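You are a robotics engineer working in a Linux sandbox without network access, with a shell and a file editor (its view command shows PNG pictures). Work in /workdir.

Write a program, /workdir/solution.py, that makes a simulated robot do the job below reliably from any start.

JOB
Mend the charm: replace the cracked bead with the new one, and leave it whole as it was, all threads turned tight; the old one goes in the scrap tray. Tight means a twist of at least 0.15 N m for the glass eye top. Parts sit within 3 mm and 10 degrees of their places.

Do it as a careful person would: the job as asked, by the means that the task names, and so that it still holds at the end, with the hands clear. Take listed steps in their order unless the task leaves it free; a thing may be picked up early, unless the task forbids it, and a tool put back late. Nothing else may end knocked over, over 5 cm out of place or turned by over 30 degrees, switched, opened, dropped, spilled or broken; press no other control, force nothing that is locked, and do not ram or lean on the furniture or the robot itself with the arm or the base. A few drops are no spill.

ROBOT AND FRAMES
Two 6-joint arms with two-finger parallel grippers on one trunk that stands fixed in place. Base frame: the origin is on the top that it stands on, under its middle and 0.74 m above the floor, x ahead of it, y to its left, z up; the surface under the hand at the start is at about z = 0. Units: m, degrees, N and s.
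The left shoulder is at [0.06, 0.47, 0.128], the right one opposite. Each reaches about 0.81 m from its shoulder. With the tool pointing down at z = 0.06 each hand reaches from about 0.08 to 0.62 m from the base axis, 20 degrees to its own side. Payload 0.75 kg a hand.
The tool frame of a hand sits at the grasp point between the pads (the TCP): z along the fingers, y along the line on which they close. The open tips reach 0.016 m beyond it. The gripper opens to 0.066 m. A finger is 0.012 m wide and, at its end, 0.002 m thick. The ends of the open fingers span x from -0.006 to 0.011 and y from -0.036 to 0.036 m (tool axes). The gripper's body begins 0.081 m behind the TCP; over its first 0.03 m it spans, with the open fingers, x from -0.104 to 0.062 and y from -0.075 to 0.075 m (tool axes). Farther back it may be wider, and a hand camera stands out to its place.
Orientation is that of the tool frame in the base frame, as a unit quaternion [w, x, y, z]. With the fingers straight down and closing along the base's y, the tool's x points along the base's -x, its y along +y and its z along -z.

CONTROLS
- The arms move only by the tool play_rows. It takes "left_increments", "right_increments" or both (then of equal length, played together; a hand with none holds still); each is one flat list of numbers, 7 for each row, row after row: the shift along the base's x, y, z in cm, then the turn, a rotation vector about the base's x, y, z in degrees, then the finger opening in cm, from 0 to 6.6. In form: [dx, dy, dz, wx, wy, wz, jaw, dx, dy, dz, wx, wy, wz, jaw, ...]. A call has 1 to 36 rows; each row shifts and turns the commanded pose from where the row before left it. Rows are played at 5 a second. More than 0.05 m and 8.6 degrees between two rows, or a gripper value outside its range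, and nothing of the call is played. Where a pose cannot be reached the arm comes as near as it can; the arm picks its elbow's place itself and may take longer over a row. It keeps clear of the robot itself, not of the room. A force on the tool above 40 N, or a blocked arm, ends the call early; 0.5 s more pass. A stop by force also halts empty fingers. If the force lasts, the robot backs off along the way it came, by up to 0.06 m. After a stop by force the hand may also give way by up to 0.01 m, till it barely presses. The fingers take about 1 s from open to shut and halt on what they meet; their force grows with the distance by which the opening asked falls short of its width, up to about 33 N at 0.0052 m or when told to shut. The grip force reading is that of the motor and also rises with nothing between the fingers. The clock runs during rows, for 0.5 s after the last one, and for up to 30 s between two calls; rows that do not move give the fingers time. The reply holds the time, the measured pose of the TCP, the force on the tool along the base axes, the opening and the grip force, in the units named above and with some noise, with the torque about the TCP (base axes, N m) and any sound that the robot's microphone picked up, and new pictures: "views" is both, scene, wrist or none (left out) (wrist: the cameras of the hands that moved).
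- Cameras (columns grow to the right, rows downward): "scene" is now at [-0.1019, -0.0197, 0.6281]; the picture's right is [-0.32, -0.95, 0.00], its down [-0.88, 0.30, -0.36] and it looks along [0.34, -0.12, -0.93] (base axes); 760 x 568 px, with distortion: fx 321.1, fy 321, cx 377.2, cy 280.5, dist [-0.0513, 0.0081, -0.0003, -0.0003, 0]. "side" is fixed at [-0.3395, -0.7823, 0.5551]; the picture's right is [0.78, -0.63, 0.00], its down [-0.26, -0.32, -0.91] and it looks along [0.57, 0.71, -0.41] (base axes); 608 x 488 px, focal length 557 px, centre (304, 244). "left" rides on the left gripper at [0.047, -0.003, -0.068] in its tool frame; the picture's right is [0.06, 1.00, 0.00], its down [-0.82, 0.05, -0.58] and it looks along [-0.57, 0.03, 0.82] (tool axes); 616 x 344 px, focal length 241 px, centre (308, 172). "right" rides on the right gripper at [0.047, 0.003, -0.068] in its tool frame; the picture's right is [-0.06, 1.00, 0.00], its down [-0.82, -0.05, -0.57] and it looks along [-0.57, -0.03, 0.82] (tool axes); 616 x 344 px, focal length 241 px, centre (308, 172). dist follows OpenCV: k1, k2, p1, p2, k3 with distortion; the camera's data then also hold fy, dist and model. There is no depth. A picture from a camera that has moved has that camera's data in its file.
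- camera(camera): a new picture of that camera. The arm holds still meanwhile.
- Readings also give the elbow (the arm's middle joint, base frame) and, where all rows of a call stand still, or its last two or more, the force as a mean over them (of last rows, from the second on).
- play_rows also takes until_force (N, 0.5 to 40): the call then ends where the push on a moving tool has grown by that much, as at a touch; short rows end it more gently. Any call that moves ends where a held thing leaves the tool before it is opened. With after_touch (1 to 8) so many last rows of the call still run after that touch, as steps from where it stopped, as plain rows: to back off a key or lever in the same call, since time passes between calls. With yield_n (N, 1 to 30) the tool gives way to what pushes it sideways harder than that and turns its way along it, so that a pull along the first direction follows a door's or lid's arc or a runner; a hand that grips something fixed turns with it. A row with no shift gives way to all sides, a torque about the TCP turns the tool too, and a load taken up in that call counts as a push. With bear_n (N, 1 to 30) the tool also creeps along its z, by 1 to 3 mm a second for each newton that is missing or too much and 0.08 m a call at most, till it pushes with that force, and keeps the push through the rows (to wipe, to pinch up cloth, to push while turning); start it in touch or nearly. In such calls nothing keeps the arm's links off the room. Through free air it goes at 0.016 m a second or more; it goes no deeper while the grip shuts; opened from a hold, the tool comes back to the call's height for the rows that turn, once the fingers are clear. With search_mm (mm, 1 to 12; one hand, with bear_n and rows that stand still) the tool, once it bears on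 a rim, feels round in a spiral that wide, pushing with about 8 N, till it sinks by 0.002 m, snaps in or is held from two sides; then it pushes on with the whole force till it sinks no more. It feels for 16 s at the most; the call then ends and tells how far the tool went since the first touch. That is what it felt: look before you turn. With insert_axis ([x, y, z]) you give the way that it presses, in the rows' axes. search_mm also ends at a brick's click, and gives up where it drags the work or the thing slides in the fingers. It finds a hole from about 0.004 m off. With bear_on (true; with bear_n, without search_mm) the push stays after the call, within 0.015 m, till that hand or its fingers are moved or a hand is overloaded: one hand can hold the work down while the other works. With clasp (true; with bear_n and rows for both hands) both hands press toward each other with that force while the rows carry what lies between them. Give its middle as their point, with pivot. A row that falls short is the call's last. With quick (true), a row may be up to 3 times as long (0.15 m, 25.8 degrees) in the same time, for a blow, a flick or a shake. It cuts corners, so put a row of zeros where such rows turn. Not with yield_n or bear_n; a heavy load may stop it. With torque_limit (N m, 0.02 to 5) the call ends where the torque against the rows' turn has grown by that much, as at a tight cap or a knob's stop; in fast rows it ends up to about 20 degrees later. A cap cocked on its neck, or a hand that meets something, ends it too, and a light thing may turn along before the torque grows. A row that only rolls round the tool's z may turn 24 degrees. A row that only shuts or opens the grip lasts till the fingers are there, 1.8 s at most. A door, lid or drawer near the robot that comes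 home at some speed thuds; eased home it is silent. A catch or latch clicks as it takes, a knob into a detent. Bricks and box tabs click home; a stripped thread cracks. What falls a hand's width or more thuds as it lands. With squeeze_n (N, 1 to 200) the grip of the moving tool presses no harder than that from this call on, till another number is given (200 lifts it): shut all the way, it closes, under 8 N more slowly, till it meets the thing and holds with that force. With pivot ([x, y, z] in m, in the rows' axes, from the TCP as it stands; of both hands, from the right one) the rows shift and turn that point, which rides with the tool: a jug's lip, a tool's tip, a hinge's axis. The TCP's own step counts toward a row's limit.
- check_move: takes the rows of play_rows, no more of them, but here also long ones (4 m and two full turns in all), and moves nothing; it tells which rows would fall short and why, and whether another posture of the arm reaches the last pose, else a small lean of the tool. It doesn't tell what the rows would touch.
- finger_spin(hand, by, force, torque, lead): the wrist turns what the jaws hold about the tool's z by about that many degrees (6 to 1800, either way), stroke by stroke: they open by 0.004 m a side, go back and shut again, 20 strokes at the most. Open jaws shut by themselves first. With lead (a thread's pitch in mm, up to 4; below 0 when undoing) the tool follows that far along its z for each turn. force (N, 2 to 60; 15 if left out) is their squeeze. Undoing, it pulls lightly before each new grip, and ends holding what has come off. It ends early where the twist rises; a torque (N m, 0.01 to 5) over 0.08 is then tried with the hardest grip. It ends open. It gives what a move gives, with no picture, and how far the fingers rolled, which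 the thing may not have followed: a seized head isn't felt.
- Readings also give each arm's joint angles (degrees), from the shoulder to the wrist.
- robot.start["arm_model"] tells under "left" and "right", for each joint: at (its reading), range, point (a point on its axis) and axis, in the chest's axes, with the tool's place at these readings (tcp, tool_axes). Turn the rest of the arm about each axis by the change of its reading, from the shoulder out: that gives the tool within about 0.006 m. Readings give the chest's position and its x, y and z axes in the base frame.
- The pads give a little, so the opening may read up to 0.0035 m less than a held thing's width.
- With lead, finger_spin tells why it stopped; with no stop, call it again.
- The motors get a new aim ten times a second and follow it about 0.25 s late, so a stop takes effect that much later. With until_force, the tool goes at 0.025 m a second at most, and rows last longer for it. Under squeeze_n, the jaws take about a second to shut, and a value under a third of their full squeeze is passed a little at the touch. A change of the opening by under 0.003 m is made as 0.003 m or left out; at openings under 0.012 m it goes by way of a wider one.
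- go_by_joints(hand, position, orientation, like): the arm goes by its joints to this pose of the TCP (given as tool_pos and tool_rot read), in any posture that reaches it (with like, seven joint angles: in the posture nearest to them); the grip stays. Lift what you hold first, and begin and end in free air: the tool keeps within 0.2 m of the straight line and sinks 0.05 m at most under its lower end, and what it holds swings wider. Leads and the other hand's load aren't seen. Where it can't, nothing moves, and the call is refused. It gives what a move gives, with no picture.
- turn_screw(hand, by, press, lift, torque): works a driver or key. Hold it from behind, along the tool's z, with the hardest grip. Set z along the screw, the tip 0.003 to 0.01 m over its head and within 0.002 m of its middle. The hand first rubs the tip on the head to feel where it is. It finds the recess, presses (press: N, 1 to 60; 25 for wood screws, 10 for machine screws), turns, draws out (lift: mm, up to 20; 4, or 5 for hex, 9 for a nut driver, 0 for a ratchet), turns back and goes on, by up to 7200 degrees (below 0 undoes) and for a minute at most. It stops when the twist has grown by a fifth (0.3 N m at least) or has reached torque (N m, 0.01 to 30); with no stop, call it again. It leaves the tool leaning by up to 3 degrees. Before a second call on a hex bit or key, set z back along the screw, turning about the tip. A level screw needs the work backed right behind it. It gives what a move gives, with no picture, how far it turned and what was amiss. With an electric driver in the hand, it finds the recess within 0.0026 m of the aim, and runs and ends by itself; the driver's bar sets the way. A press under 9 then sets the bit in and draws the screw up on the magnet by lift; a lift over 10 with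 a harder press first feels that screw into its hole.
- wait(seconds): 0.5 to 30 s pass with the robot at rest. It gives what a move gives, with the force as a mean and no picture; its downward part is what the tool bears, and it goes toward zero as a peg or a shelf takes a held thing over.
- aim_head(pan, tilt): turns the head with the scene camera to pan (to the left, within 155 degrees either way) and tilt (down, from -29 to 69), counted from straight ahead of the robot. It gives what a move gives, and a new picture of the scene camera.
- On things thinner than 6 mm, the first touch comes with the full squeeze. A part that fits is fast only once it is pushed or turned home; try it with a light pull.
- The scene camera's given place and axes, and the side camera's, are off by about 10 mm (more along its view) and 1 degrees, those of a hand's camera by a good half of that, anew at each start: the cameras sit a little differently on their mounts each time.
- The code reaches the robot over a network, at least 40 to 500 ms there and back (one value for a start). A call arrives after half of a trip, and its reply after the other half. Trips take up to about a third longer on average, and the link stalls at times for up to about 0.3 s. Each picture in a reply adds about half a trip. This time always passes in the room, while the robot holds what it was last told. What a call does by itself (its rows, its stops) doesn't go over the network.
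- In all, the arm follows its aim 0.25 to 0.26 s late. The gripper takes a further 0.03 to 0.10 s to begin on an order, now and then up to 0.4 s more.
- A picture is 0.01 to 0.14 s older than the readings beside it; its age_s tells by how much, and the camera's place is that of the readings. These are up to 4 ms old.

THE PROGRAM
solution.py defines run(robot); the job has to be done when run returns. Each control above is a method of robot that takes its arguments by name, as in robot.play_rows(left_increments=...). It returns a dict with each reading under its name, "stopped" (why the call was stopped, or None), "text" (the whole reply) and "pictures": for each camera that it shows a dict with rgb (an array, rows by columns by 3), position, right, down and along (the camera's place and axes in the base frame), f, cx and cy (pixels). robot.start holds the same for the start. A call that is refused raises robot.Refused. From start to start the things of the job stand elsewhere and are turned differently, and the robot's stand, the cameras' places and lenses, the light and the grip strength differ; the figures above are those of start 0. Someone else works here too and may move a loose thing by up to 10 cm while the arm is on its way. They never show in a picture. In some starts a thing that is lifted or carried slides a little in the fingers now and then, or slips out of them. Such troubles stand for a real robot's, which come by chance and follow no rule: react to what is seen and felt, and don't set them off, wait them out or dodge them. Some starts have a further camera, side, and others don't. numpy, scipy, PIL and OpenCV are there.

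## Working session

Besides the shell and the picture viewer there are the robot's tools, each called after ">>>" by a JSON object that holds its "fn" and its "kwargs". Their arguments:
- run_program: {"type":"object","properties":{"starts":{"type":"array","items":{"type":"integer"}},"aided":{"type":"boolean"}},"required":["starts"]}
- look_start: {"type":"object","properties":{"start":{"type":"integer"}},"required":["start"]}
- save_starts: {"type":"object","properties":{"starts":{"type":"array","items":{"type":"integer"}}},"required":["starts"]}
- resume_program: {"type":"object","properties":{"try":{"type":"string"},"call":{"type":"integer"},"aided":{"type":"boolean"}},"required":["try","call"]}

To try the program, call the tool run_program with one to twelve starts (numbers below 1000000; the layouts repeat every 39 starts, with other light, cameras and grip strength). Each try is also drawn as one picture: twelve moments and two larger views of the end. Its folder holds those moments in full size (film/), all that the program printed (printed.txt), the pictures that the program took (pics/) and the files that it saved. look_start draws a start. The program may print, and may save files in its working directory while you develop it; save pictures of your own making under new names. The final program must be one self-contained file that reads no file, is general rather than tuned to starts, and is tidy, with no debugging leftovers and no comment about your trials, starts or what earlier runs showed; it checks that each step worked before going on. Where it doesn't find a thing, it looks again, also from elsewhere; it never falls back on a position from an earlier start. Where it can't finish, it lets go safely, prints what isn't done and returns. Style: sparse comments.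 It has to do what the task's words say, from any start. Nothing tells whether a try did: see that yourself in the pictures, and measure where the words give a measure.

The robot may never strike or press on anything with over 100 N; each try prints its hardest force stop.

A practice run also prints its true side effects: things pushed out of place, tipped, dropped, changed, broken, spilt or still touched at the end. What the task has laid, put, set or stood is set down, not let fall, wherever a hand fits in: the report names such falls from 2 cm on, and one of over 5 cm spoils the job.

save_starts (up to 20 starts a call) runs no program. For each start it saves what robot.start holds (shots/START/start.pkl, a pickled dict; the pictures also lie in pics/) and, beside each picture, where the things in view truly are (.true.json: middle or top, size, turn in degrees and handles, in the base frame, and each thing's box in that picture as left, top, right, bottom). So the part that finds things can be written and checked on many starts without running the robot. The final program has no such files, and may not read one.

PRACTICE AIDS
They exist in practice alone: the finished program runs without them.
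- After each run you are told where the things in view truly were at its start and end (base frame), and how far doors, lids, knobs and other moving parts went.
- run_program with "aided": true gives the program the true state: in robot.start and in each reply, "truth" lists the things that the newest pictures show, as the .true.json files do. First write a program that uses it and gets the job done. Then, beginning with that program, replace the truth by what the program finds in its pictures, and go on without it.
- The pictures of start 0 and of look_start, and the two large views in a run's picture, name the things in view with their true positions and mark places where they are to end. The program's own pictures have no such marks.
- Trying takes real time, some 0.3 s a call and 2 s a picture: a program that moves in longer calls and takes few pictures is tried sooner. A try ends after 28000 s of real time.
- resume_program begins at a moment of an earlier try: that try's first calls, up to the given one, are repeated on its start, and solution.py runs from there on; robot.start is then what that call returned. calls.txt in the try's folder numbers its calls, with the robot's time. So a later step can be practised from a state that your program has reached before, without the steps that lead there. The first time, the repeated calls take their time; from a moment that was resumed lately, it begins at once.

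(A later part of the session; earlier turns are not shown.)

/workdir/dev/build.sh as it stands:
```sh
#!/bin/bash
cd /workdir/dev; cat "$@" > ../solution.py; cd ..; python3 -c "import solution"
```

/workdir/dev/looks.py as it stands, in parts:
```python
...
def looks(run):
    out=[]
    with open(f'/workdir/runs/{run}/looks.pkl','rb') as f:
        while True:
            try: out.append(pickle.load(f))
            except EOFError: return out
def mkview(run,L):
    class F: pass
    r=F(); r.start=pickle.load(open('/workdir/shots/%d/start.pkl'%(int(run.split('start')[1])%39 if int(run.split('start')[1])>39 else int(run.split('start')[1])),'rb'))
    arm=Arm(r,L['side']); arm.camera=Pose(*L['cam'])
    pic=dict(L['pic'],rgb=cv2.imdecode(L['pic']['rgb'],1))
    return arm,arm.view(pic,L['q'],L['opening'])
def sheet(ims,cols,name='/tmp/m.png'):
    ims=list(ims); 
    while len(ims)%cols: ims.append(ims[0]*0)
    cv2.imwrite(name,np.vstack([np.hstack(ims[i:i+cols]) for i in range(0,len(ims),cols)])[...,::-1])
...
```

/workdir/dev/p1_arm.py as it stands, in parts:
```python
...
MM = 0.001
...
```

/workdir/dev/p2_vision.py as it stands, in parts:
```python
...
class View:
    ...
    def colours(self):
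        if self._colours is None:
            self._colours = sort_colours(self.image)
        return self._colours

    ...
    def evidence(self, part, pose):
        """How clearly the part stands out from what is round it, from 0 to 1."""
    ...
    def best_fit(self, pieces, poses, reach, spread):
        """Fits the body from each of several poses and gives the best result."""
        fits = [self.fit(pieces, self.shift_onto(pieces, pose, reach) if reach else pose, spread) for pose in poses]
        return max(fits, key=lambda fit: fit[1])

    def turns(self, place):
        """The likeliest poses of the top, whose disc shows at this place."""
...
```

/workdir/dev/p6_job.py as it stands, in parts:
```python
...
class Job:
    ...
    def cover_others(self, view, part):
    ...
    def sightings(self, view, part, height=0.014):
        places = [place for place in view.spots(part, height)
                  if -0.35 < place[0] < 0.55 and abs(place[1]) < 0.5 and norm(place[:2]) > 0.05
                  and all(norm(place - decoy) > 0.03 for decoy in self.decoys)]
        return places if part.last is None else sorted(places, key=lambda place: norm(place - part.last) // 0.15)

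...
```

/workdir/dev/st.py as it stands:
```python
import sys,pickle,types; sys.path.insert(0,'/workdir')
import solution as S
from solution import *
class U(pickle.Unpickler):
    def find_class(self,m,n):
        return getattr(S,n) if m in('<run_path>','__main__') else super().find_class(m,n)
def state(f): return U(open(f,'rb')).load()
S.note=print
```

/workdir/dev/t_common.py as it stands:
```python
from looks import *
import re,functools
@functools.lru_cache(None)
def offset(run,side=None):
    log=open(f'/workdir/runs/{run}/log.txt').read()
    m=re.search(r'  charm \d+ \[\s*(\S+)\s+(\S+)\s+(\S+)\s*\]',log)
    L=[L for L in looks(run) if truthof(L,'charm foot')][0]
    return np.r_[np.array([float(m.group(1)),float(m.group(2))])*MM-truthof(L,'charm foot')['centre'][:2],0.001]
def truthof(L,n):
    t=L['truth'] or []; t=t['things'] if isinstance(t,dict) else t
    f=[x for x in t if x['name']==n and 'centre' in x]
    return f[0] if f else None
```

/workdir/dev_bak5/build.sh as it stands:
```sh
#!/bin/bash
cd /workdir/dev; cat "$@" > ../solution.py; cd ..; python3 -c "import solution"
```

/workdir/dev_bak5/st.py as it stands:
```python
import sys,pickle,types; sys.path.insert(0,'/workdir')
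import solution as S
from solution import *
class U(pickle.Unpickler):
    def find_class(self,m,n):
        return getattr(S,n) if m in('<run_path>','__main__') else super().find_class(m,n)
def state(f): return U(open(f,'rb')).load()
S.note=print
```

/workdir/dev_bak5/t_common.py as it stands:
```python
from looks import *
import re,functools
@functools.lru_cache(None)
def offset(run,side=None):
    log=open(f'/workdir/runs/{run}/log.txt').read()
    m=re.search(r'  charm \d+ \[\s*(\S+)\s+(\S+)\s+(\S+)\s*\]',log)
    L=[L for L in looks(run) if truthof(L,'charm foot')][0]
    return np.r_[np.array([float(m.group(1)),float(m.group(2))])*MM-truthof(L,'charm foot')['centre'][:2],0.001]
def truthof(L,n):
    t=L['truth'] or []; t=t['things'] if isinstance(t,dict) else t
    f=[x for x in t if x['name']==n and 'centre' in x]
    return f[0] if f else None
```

View /tmp/m.png

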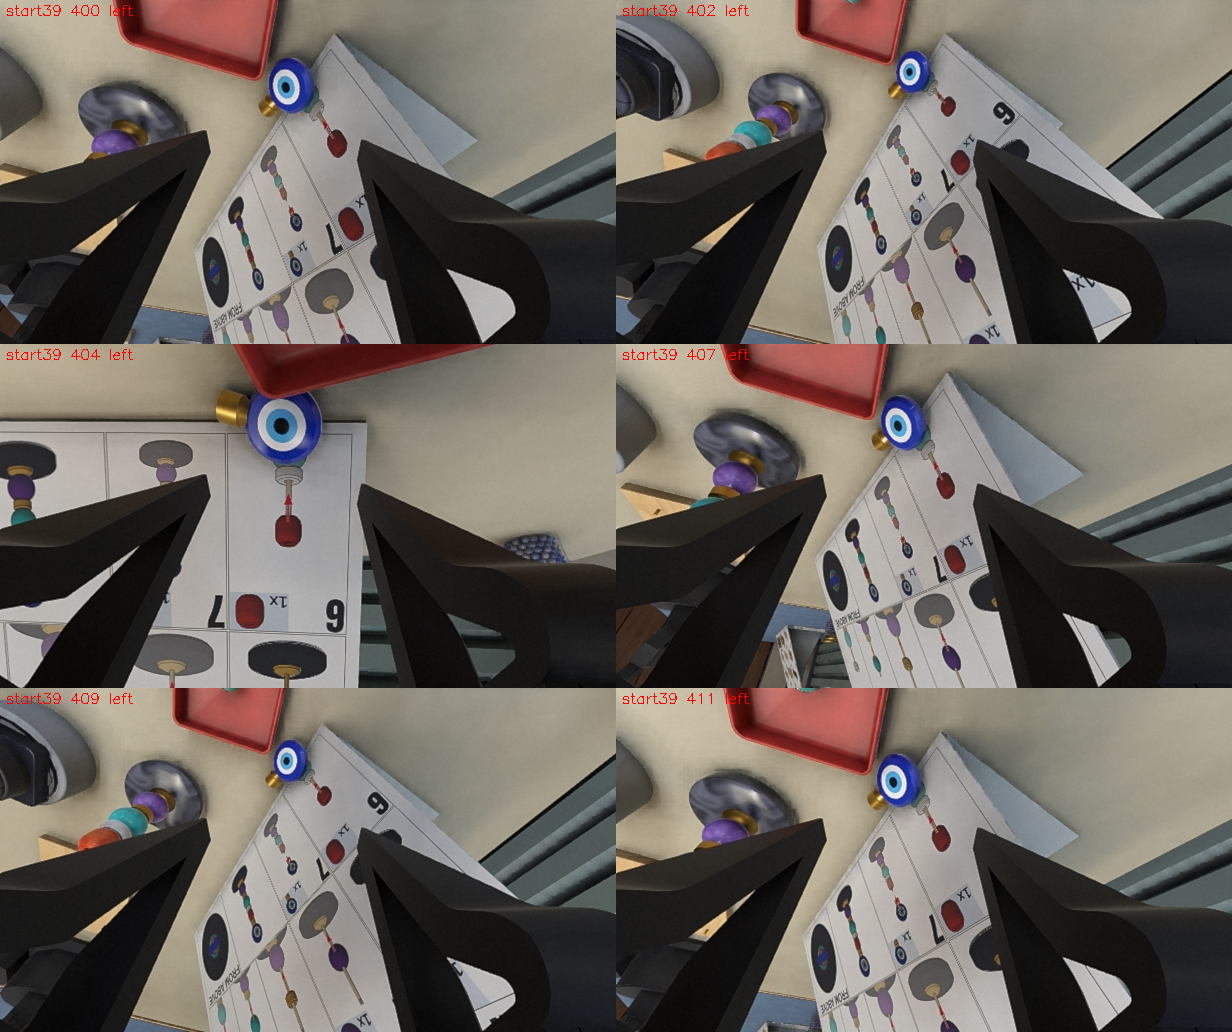

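```bash
cd /workdir/dev; cat > t_lie.py <<'E'
from t_common import *
from st import state
import types,time
np.set_printoptions(precision=2,suppress=True,linewidth=200)
run=sys.argv[1]; job=state(f'/workdir/runs/{run}/state_{sys.argv[2]}.pkl'); job.robot=types.SimpleNamespace(last={})
S.note=lambda *a:print('     ',*a)
top=job.top; p0=top.pose; ims=[]
for L in looks(run):
    if int(sys.argv[2])<L['n']<=int(sys.argv[3]):
        arm,v=mkview(run,L); top.pose=p0; print(L['n'])
        job.cover_others(v,top)
        for place in job.sightings(v,top)[:2]:
            for g in v.turns(place)[:12]:
                pose,share=v.best_fit(top.details,[g],0,(0.01,0.01,0.005,0.25,0.25,0.25))
                print('   ',g.axis,g.R[:,1],'->',pose.p/MM,pose.axis,'%.2f ev %.2f'%(share,v.evidence(top,pose)))
        ims.append(np.dstack([v.colours['blue']*255,v.colours['brass']*255,v.hidden*120]).astype(np.uint8))
sheet(ims,2)
E
python3 t_lie.py 027_start39 397 407
```

```text
400
         spot glass eye top [241.55 141.89  14.  ] -0.9940490440145369
    [ 0.52  0.55 -0.65] [-0.37 -0.54 -0.76] -> [241.21 139.35  12.15] [ 0.59  0.4  -0.7 ] 0.44 ev 1.00
    [ 0.48  0.7  -0.53] [-0.23 -0.48 -0.85] -> [242.2  138.52  10.28] [ 0.59  0.57 -0.57] 0.34 ev 1.00
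    [ 0.44  0.38 -0.81] [0.11 0.88 0.47] -> [241.81 144.69  20.93] [ 0.37  0.33 -0.87] 0.36 ev 0.75
    [ 0.22  0.5  -0.84] [-0.19 -0.82 -0.54] -> [242.63 142.04  16.06] [ 0.2   0.47 -0.86] 0.38 ev 0.60
    [ 0.54  0.67 -0.52] [ 0.14 -0.67 -0.73] -> [241.79 138.96  10.92] [ 0.61  0.55 -0.56] 0.35 ev 1.00
    [ 0.29  0.42 -0.86] [0.26 0.83 0.49] -> [242.96 142.17  16.85] [ 0.22  0.37 -0.9 ] 0.34 ev 0.61
    [ 0.27  0.61 -0.74] [ 0.11 -0.79 -0.61] -> [241.95 139.37  10.68] [ 0.32  0.55 -0.77] 0.40 ev 1.00
    [ 0.44  0.87 -0.21] [-0.33  0.37  0.87] -> [244.78 140.96  12.4 ] [ 0.37  0.93 -0.05] 0.36 ev 0.53
    [ 0.26  0.81 -0.52] [-0.35  0.58  0.73] -> [241.99 139.69   9.77] [ 0.27  0.79 -0.54] 0.44 ev 1.00
    [ 0.45  0.85 -0.28] [ 0.41 -0.48 -0.78] -> [244.48 140.02   6.03] [ 0.35  0.93 -0.13] 0.40 ev 0.52
    [0.41 0.91 0.01] [ 0.18 -0.07 -0.98] -> [243.19 140.92  14.1 ] [0.24 0.92 0.31] 0.32 ev 0.88
    [ 0.57  0.48 -0.67] [0.33 0.61 0.72] -> [241.19 139.36  12.2 ] [ 0.61  0.39 -0.69] 0.43 ev 1.00
402
         spot glass eye top [240.45 144.15  14.  ] -0.6851893552126324
    [ 0.27  0.85 -0.45] [-0.58 -0.23 -0.78] -> [241.47 143.02  15.11] [ 0.11  0.81 -0.58] 0.37 ev 0.55
    [ 0.24  0.9  -0.36] [0.49 0.21 0.85] -> [240.89 143.62  15.3 ] [ 0.08  0.82 -0.56] 0.38 ev 0.58
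    [ 0.31  0.91 -0.28] [0.34 0.17 0.92] -> [240.88 143.43  15.2 ] [ 0.3   0.79 -0.54] 0.39 ev 0.82
    [ 0.16  0.7  -0.7 ] [-0.28 -0.64 -0.71] -> [243.53 143.61  16.13] [ 0.18  0.68 -0.71] 0.50 ev 0.30
    [ 0.43  0.87 -0.22] [-0.36 -0.06 -0.93] -> [242.5  143.1   13.28] [ 0.56  0.76 -0.31] 0.39 ev 0.58
    [ 0.41  0.86 -0.3 ] [-0.47 -0.09 -0.88] -> [240.36 142.57  13.23] [ 0.52  0.73 -0.45] 0.45 ev 0.84
    [ 0.48  0.7  -0.53] [-0.23 -0.48 -0.85] -> [240.14 143.47  14.87] [ 0.49  0.6  -0.63] 0.42 ev 0.96
    [ 0.4   0.92 -0.03] [ 0.51 -0.25 -0.83] -> [241.25 144.05  13.53] [0.28 0.92 0.26] 0.43 ev 0.94
    [ 0.47  0.85 -0.23] [-0.15 -0.19 -0.97] -> [241.72 145.88  11.23] [0.43 0.88 0.2 ] 0.44 ev 0.74
    [ 0.39  0.87 -0.31] [-0.59 -0.01 -0.8 ] -> [241.45 142.88  14.09] [ 0.52  0.61 -0.6 ] 0.38 ev 0.59
    [ 0.28  0.96 -0.02] [0.04 0.   1.  ] -> [241.45 146.03  12.36] [0.27 0.94 0.2 ] 0.46 ev 0.77
    [0.36 0.87 0.34] [-0.58 -0.08  0.81] -> [240.65 143.91  14.09] [0.2  0.84 0.5 ] 0.48 ev 1.00
404
         spot glass eye top [252.14 148.1   14.  ] -0.8914865468011746
    [ 0.93  0.34 -0.14] [ 0.2  -0.79 -0.58] -> [250.77 147.26  14.25] [ 0.94  0.29 -0.2 ] 0.30 ev 0.52
    [ 0.66  0.51 -0.54] [-0.07  0.77  0.64] -> [248.19 146.45  19.35] [ 0.73  0.4  -0.55] 0.41 ev 0.64
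    [ 0.72  0.41 -0.57] [-0.17  0.89  0.42] -> [254.95 148.11  10.93] [ 0.76  0.34 -0.55] 0.42 ev 0.54
    [ 0.27  0.61 -0.74] [ 0.11 -0.79 -0.61] -> [250.97 146.91  14.92] [ 0.27  0.49 -0.83] 0.34 ev 0.59
    [-0.03  0.16  0.99] [-0.52 -0.85  0.12] -> [253.28 146.59  12.67] [-0.    0.09  1.  ] 0.36 ev 1.00
    [-0.08  0.22  0.97] [ 0.5   0.86 -0.15] -> [252.27 146.69  13.11] [-0.2   0.23  0.95] 0.38 ev 1.00
    [ 0.2   0.45 -0.87] [-0.16  0.89  0.43] -> [251.54 147.49  12.96] [ 0.18  0.42 -0.89] 0.32 ev 0.55
    [-0.77  0.47  0.43] [ 0.47  0.87 -0.13] -> [251.44 146.67  13.31] [-0.73  0.46  0.51] 0.35 ev 0.95
    [ 0.08  0.53 -0.84] [ 0.2  -0.83 -0.51] -> [251.94 147.12  13.57] [ 0.04  0.46 -0.89] 0.34 ev 0.54
    [-0.63 -0.42  0.65] [-0.14  0.89  0.43] -> [251.59 147.22  13.68] [-0.64 -0.44  0.63] 0.35 ev 0.52
    [ 0.74  0.3  -0.61] [-0.   -0.9  -0.44] -> [253.55 148.23  11.57] [ 0.75  0.34 -0.57] 0.41 ev 0.52
    [ 0.83  0.21 -0.51] [-0.03  0.94  0.34] -> [249.91 147.65  15.7 ] [ 0.81  0.22 -0.54] 0.32 ev 0.70
407
         spot glass eye top [242.09 141.21  14.  ] -1.1732291447969867
    [ 0.62  0.26 -0.74] [-0.03  0.95  0.31] -> [241.66 145.19  20.87] [ 0.69  0.14 -0.71] 0.41 ev 0.72
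    [ 0.44  0.38 -0.81] [0.11 0.88 0.47] -> [241.65 145.09  20.61] [ 0.46  0.2  -0.87] 0.39 ev 0.77
    [ 0.57  0.48 -0.67] [0.33 0.61 0.72] -> [244.89 140.71  12.02] [ 0.58  0.46 -0.68] 0.42 ev 0.47
    [ 0.34  0.15 -0.93] [-0.15 -0.97 -0.21] -> [242.29 144.2   19.85] [ 0.37  0.17 -0.91] 0.35 ev 0.74
    [ 0.46  0.88 -0.11] [ 0.53 -0.37 -0.76] -> [243.32 141.11  11.87] [ 0.32  0.94 -0.06] 0.41 ev 0.62
    [ 0.44  0.87 -0.21] [-0.33  0.37  0.87] -> [244.63 141.11  12.91] [ 0.35  0.94 -0.  ] 0.41 ev 0.59
    [ 0.35  0.38 -0.86] [ 0.28 -0.92 -0.29] -> [242.08 141.13  12.13] [ 0.41  0.49 -0.77] 0.34 ev 0.69
    [ 0.5   0.85 -0.14] [ 0.52 -0.42 -0.74] -> [243.86 140.44  10.13] [0.36 0.93 0.01] 0.37 ev 0.58
    [ 0.3   0.21 -0.93] [-0.06 -0.97 -0.24] -> [242.32 143.86  18.42] [ 0.35  0.19 -0.92] 0.39 ev 0.72
    [ 0.5   0.19 -0.84] [0.29 0.88 0.38] -> [241.85 144.82  20.73] [ 0.46  0.18 -0.87] 0.38 ev 0.77
    [ 0.45  0.85 -0.28] [ 0.41 -0.48 -0.78] -> [244.07 140.41  10.63] [ 0.33  0.94 -0.07] 0.37 ev 0.59
    [ 0.45  0.88 -0.15] [-0.62  0.42  0.66] -> [243.5  141.38  13.  ] [ 0.33  0.94 -0.05] 0.38 ev 0.63
```

View /tmp/m.png

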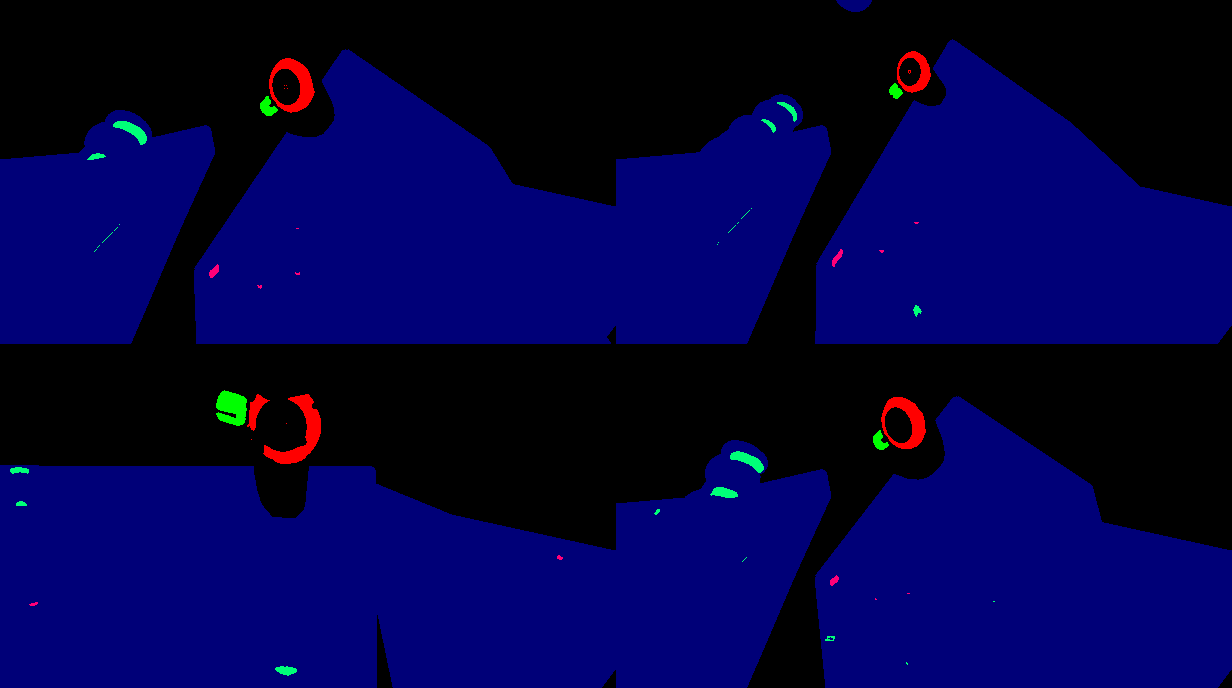

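```bash
cd /workdir; ls dev; wc -l dev/p*.py; cat dev/mk.sh; cat conf.json
```

```text
build.sh
conf.json
crop.py
d_note.py
d_run.py
e1.py
e2.py
e3.py
e4.py
e5.py
e6.py
e_common.py
fit0.py
kin.py
looks.py
mk.sh
mont.py
off.py
p1_arm.py
p2_vision.py
p3_room.py
p4_calib.py
p5_scene.py
p6_job.py
p7_run.py
st.py
t_bore.py
t_carn.py
t_col.py
t_col2.py
t_common.py
t_crack.py
t_head.py
t_held.py
t_lay.py
t_lie.py
t_onrod.py
t_reg.py
t_scene.py
t_see.py
t_shape.py
t_shape2.py
t_sp.py
t_sp2.py
t_top.py
t_tray.py
x0.py
x1.py
x_drop.py
x_twist.py
x_twist2.py
  334 dev/p1_arm.py
  415 dev/p2_vision.py
  105 dev/p3_room.py
   59 dev/p4_calib.py
   78 dev/p5_scene.py
  883 dev/p6_job.py
   17 dev/p7_run.py
 1891 total
#!/bin/bash
/workdir/dev/build.sh p1_arm.py p2_vision.py p3_room.py p4_calib.py p5_scene.py p6_job.py d_note.py ${1:-d_run.py}cat: conf.json: No such file or directory
```

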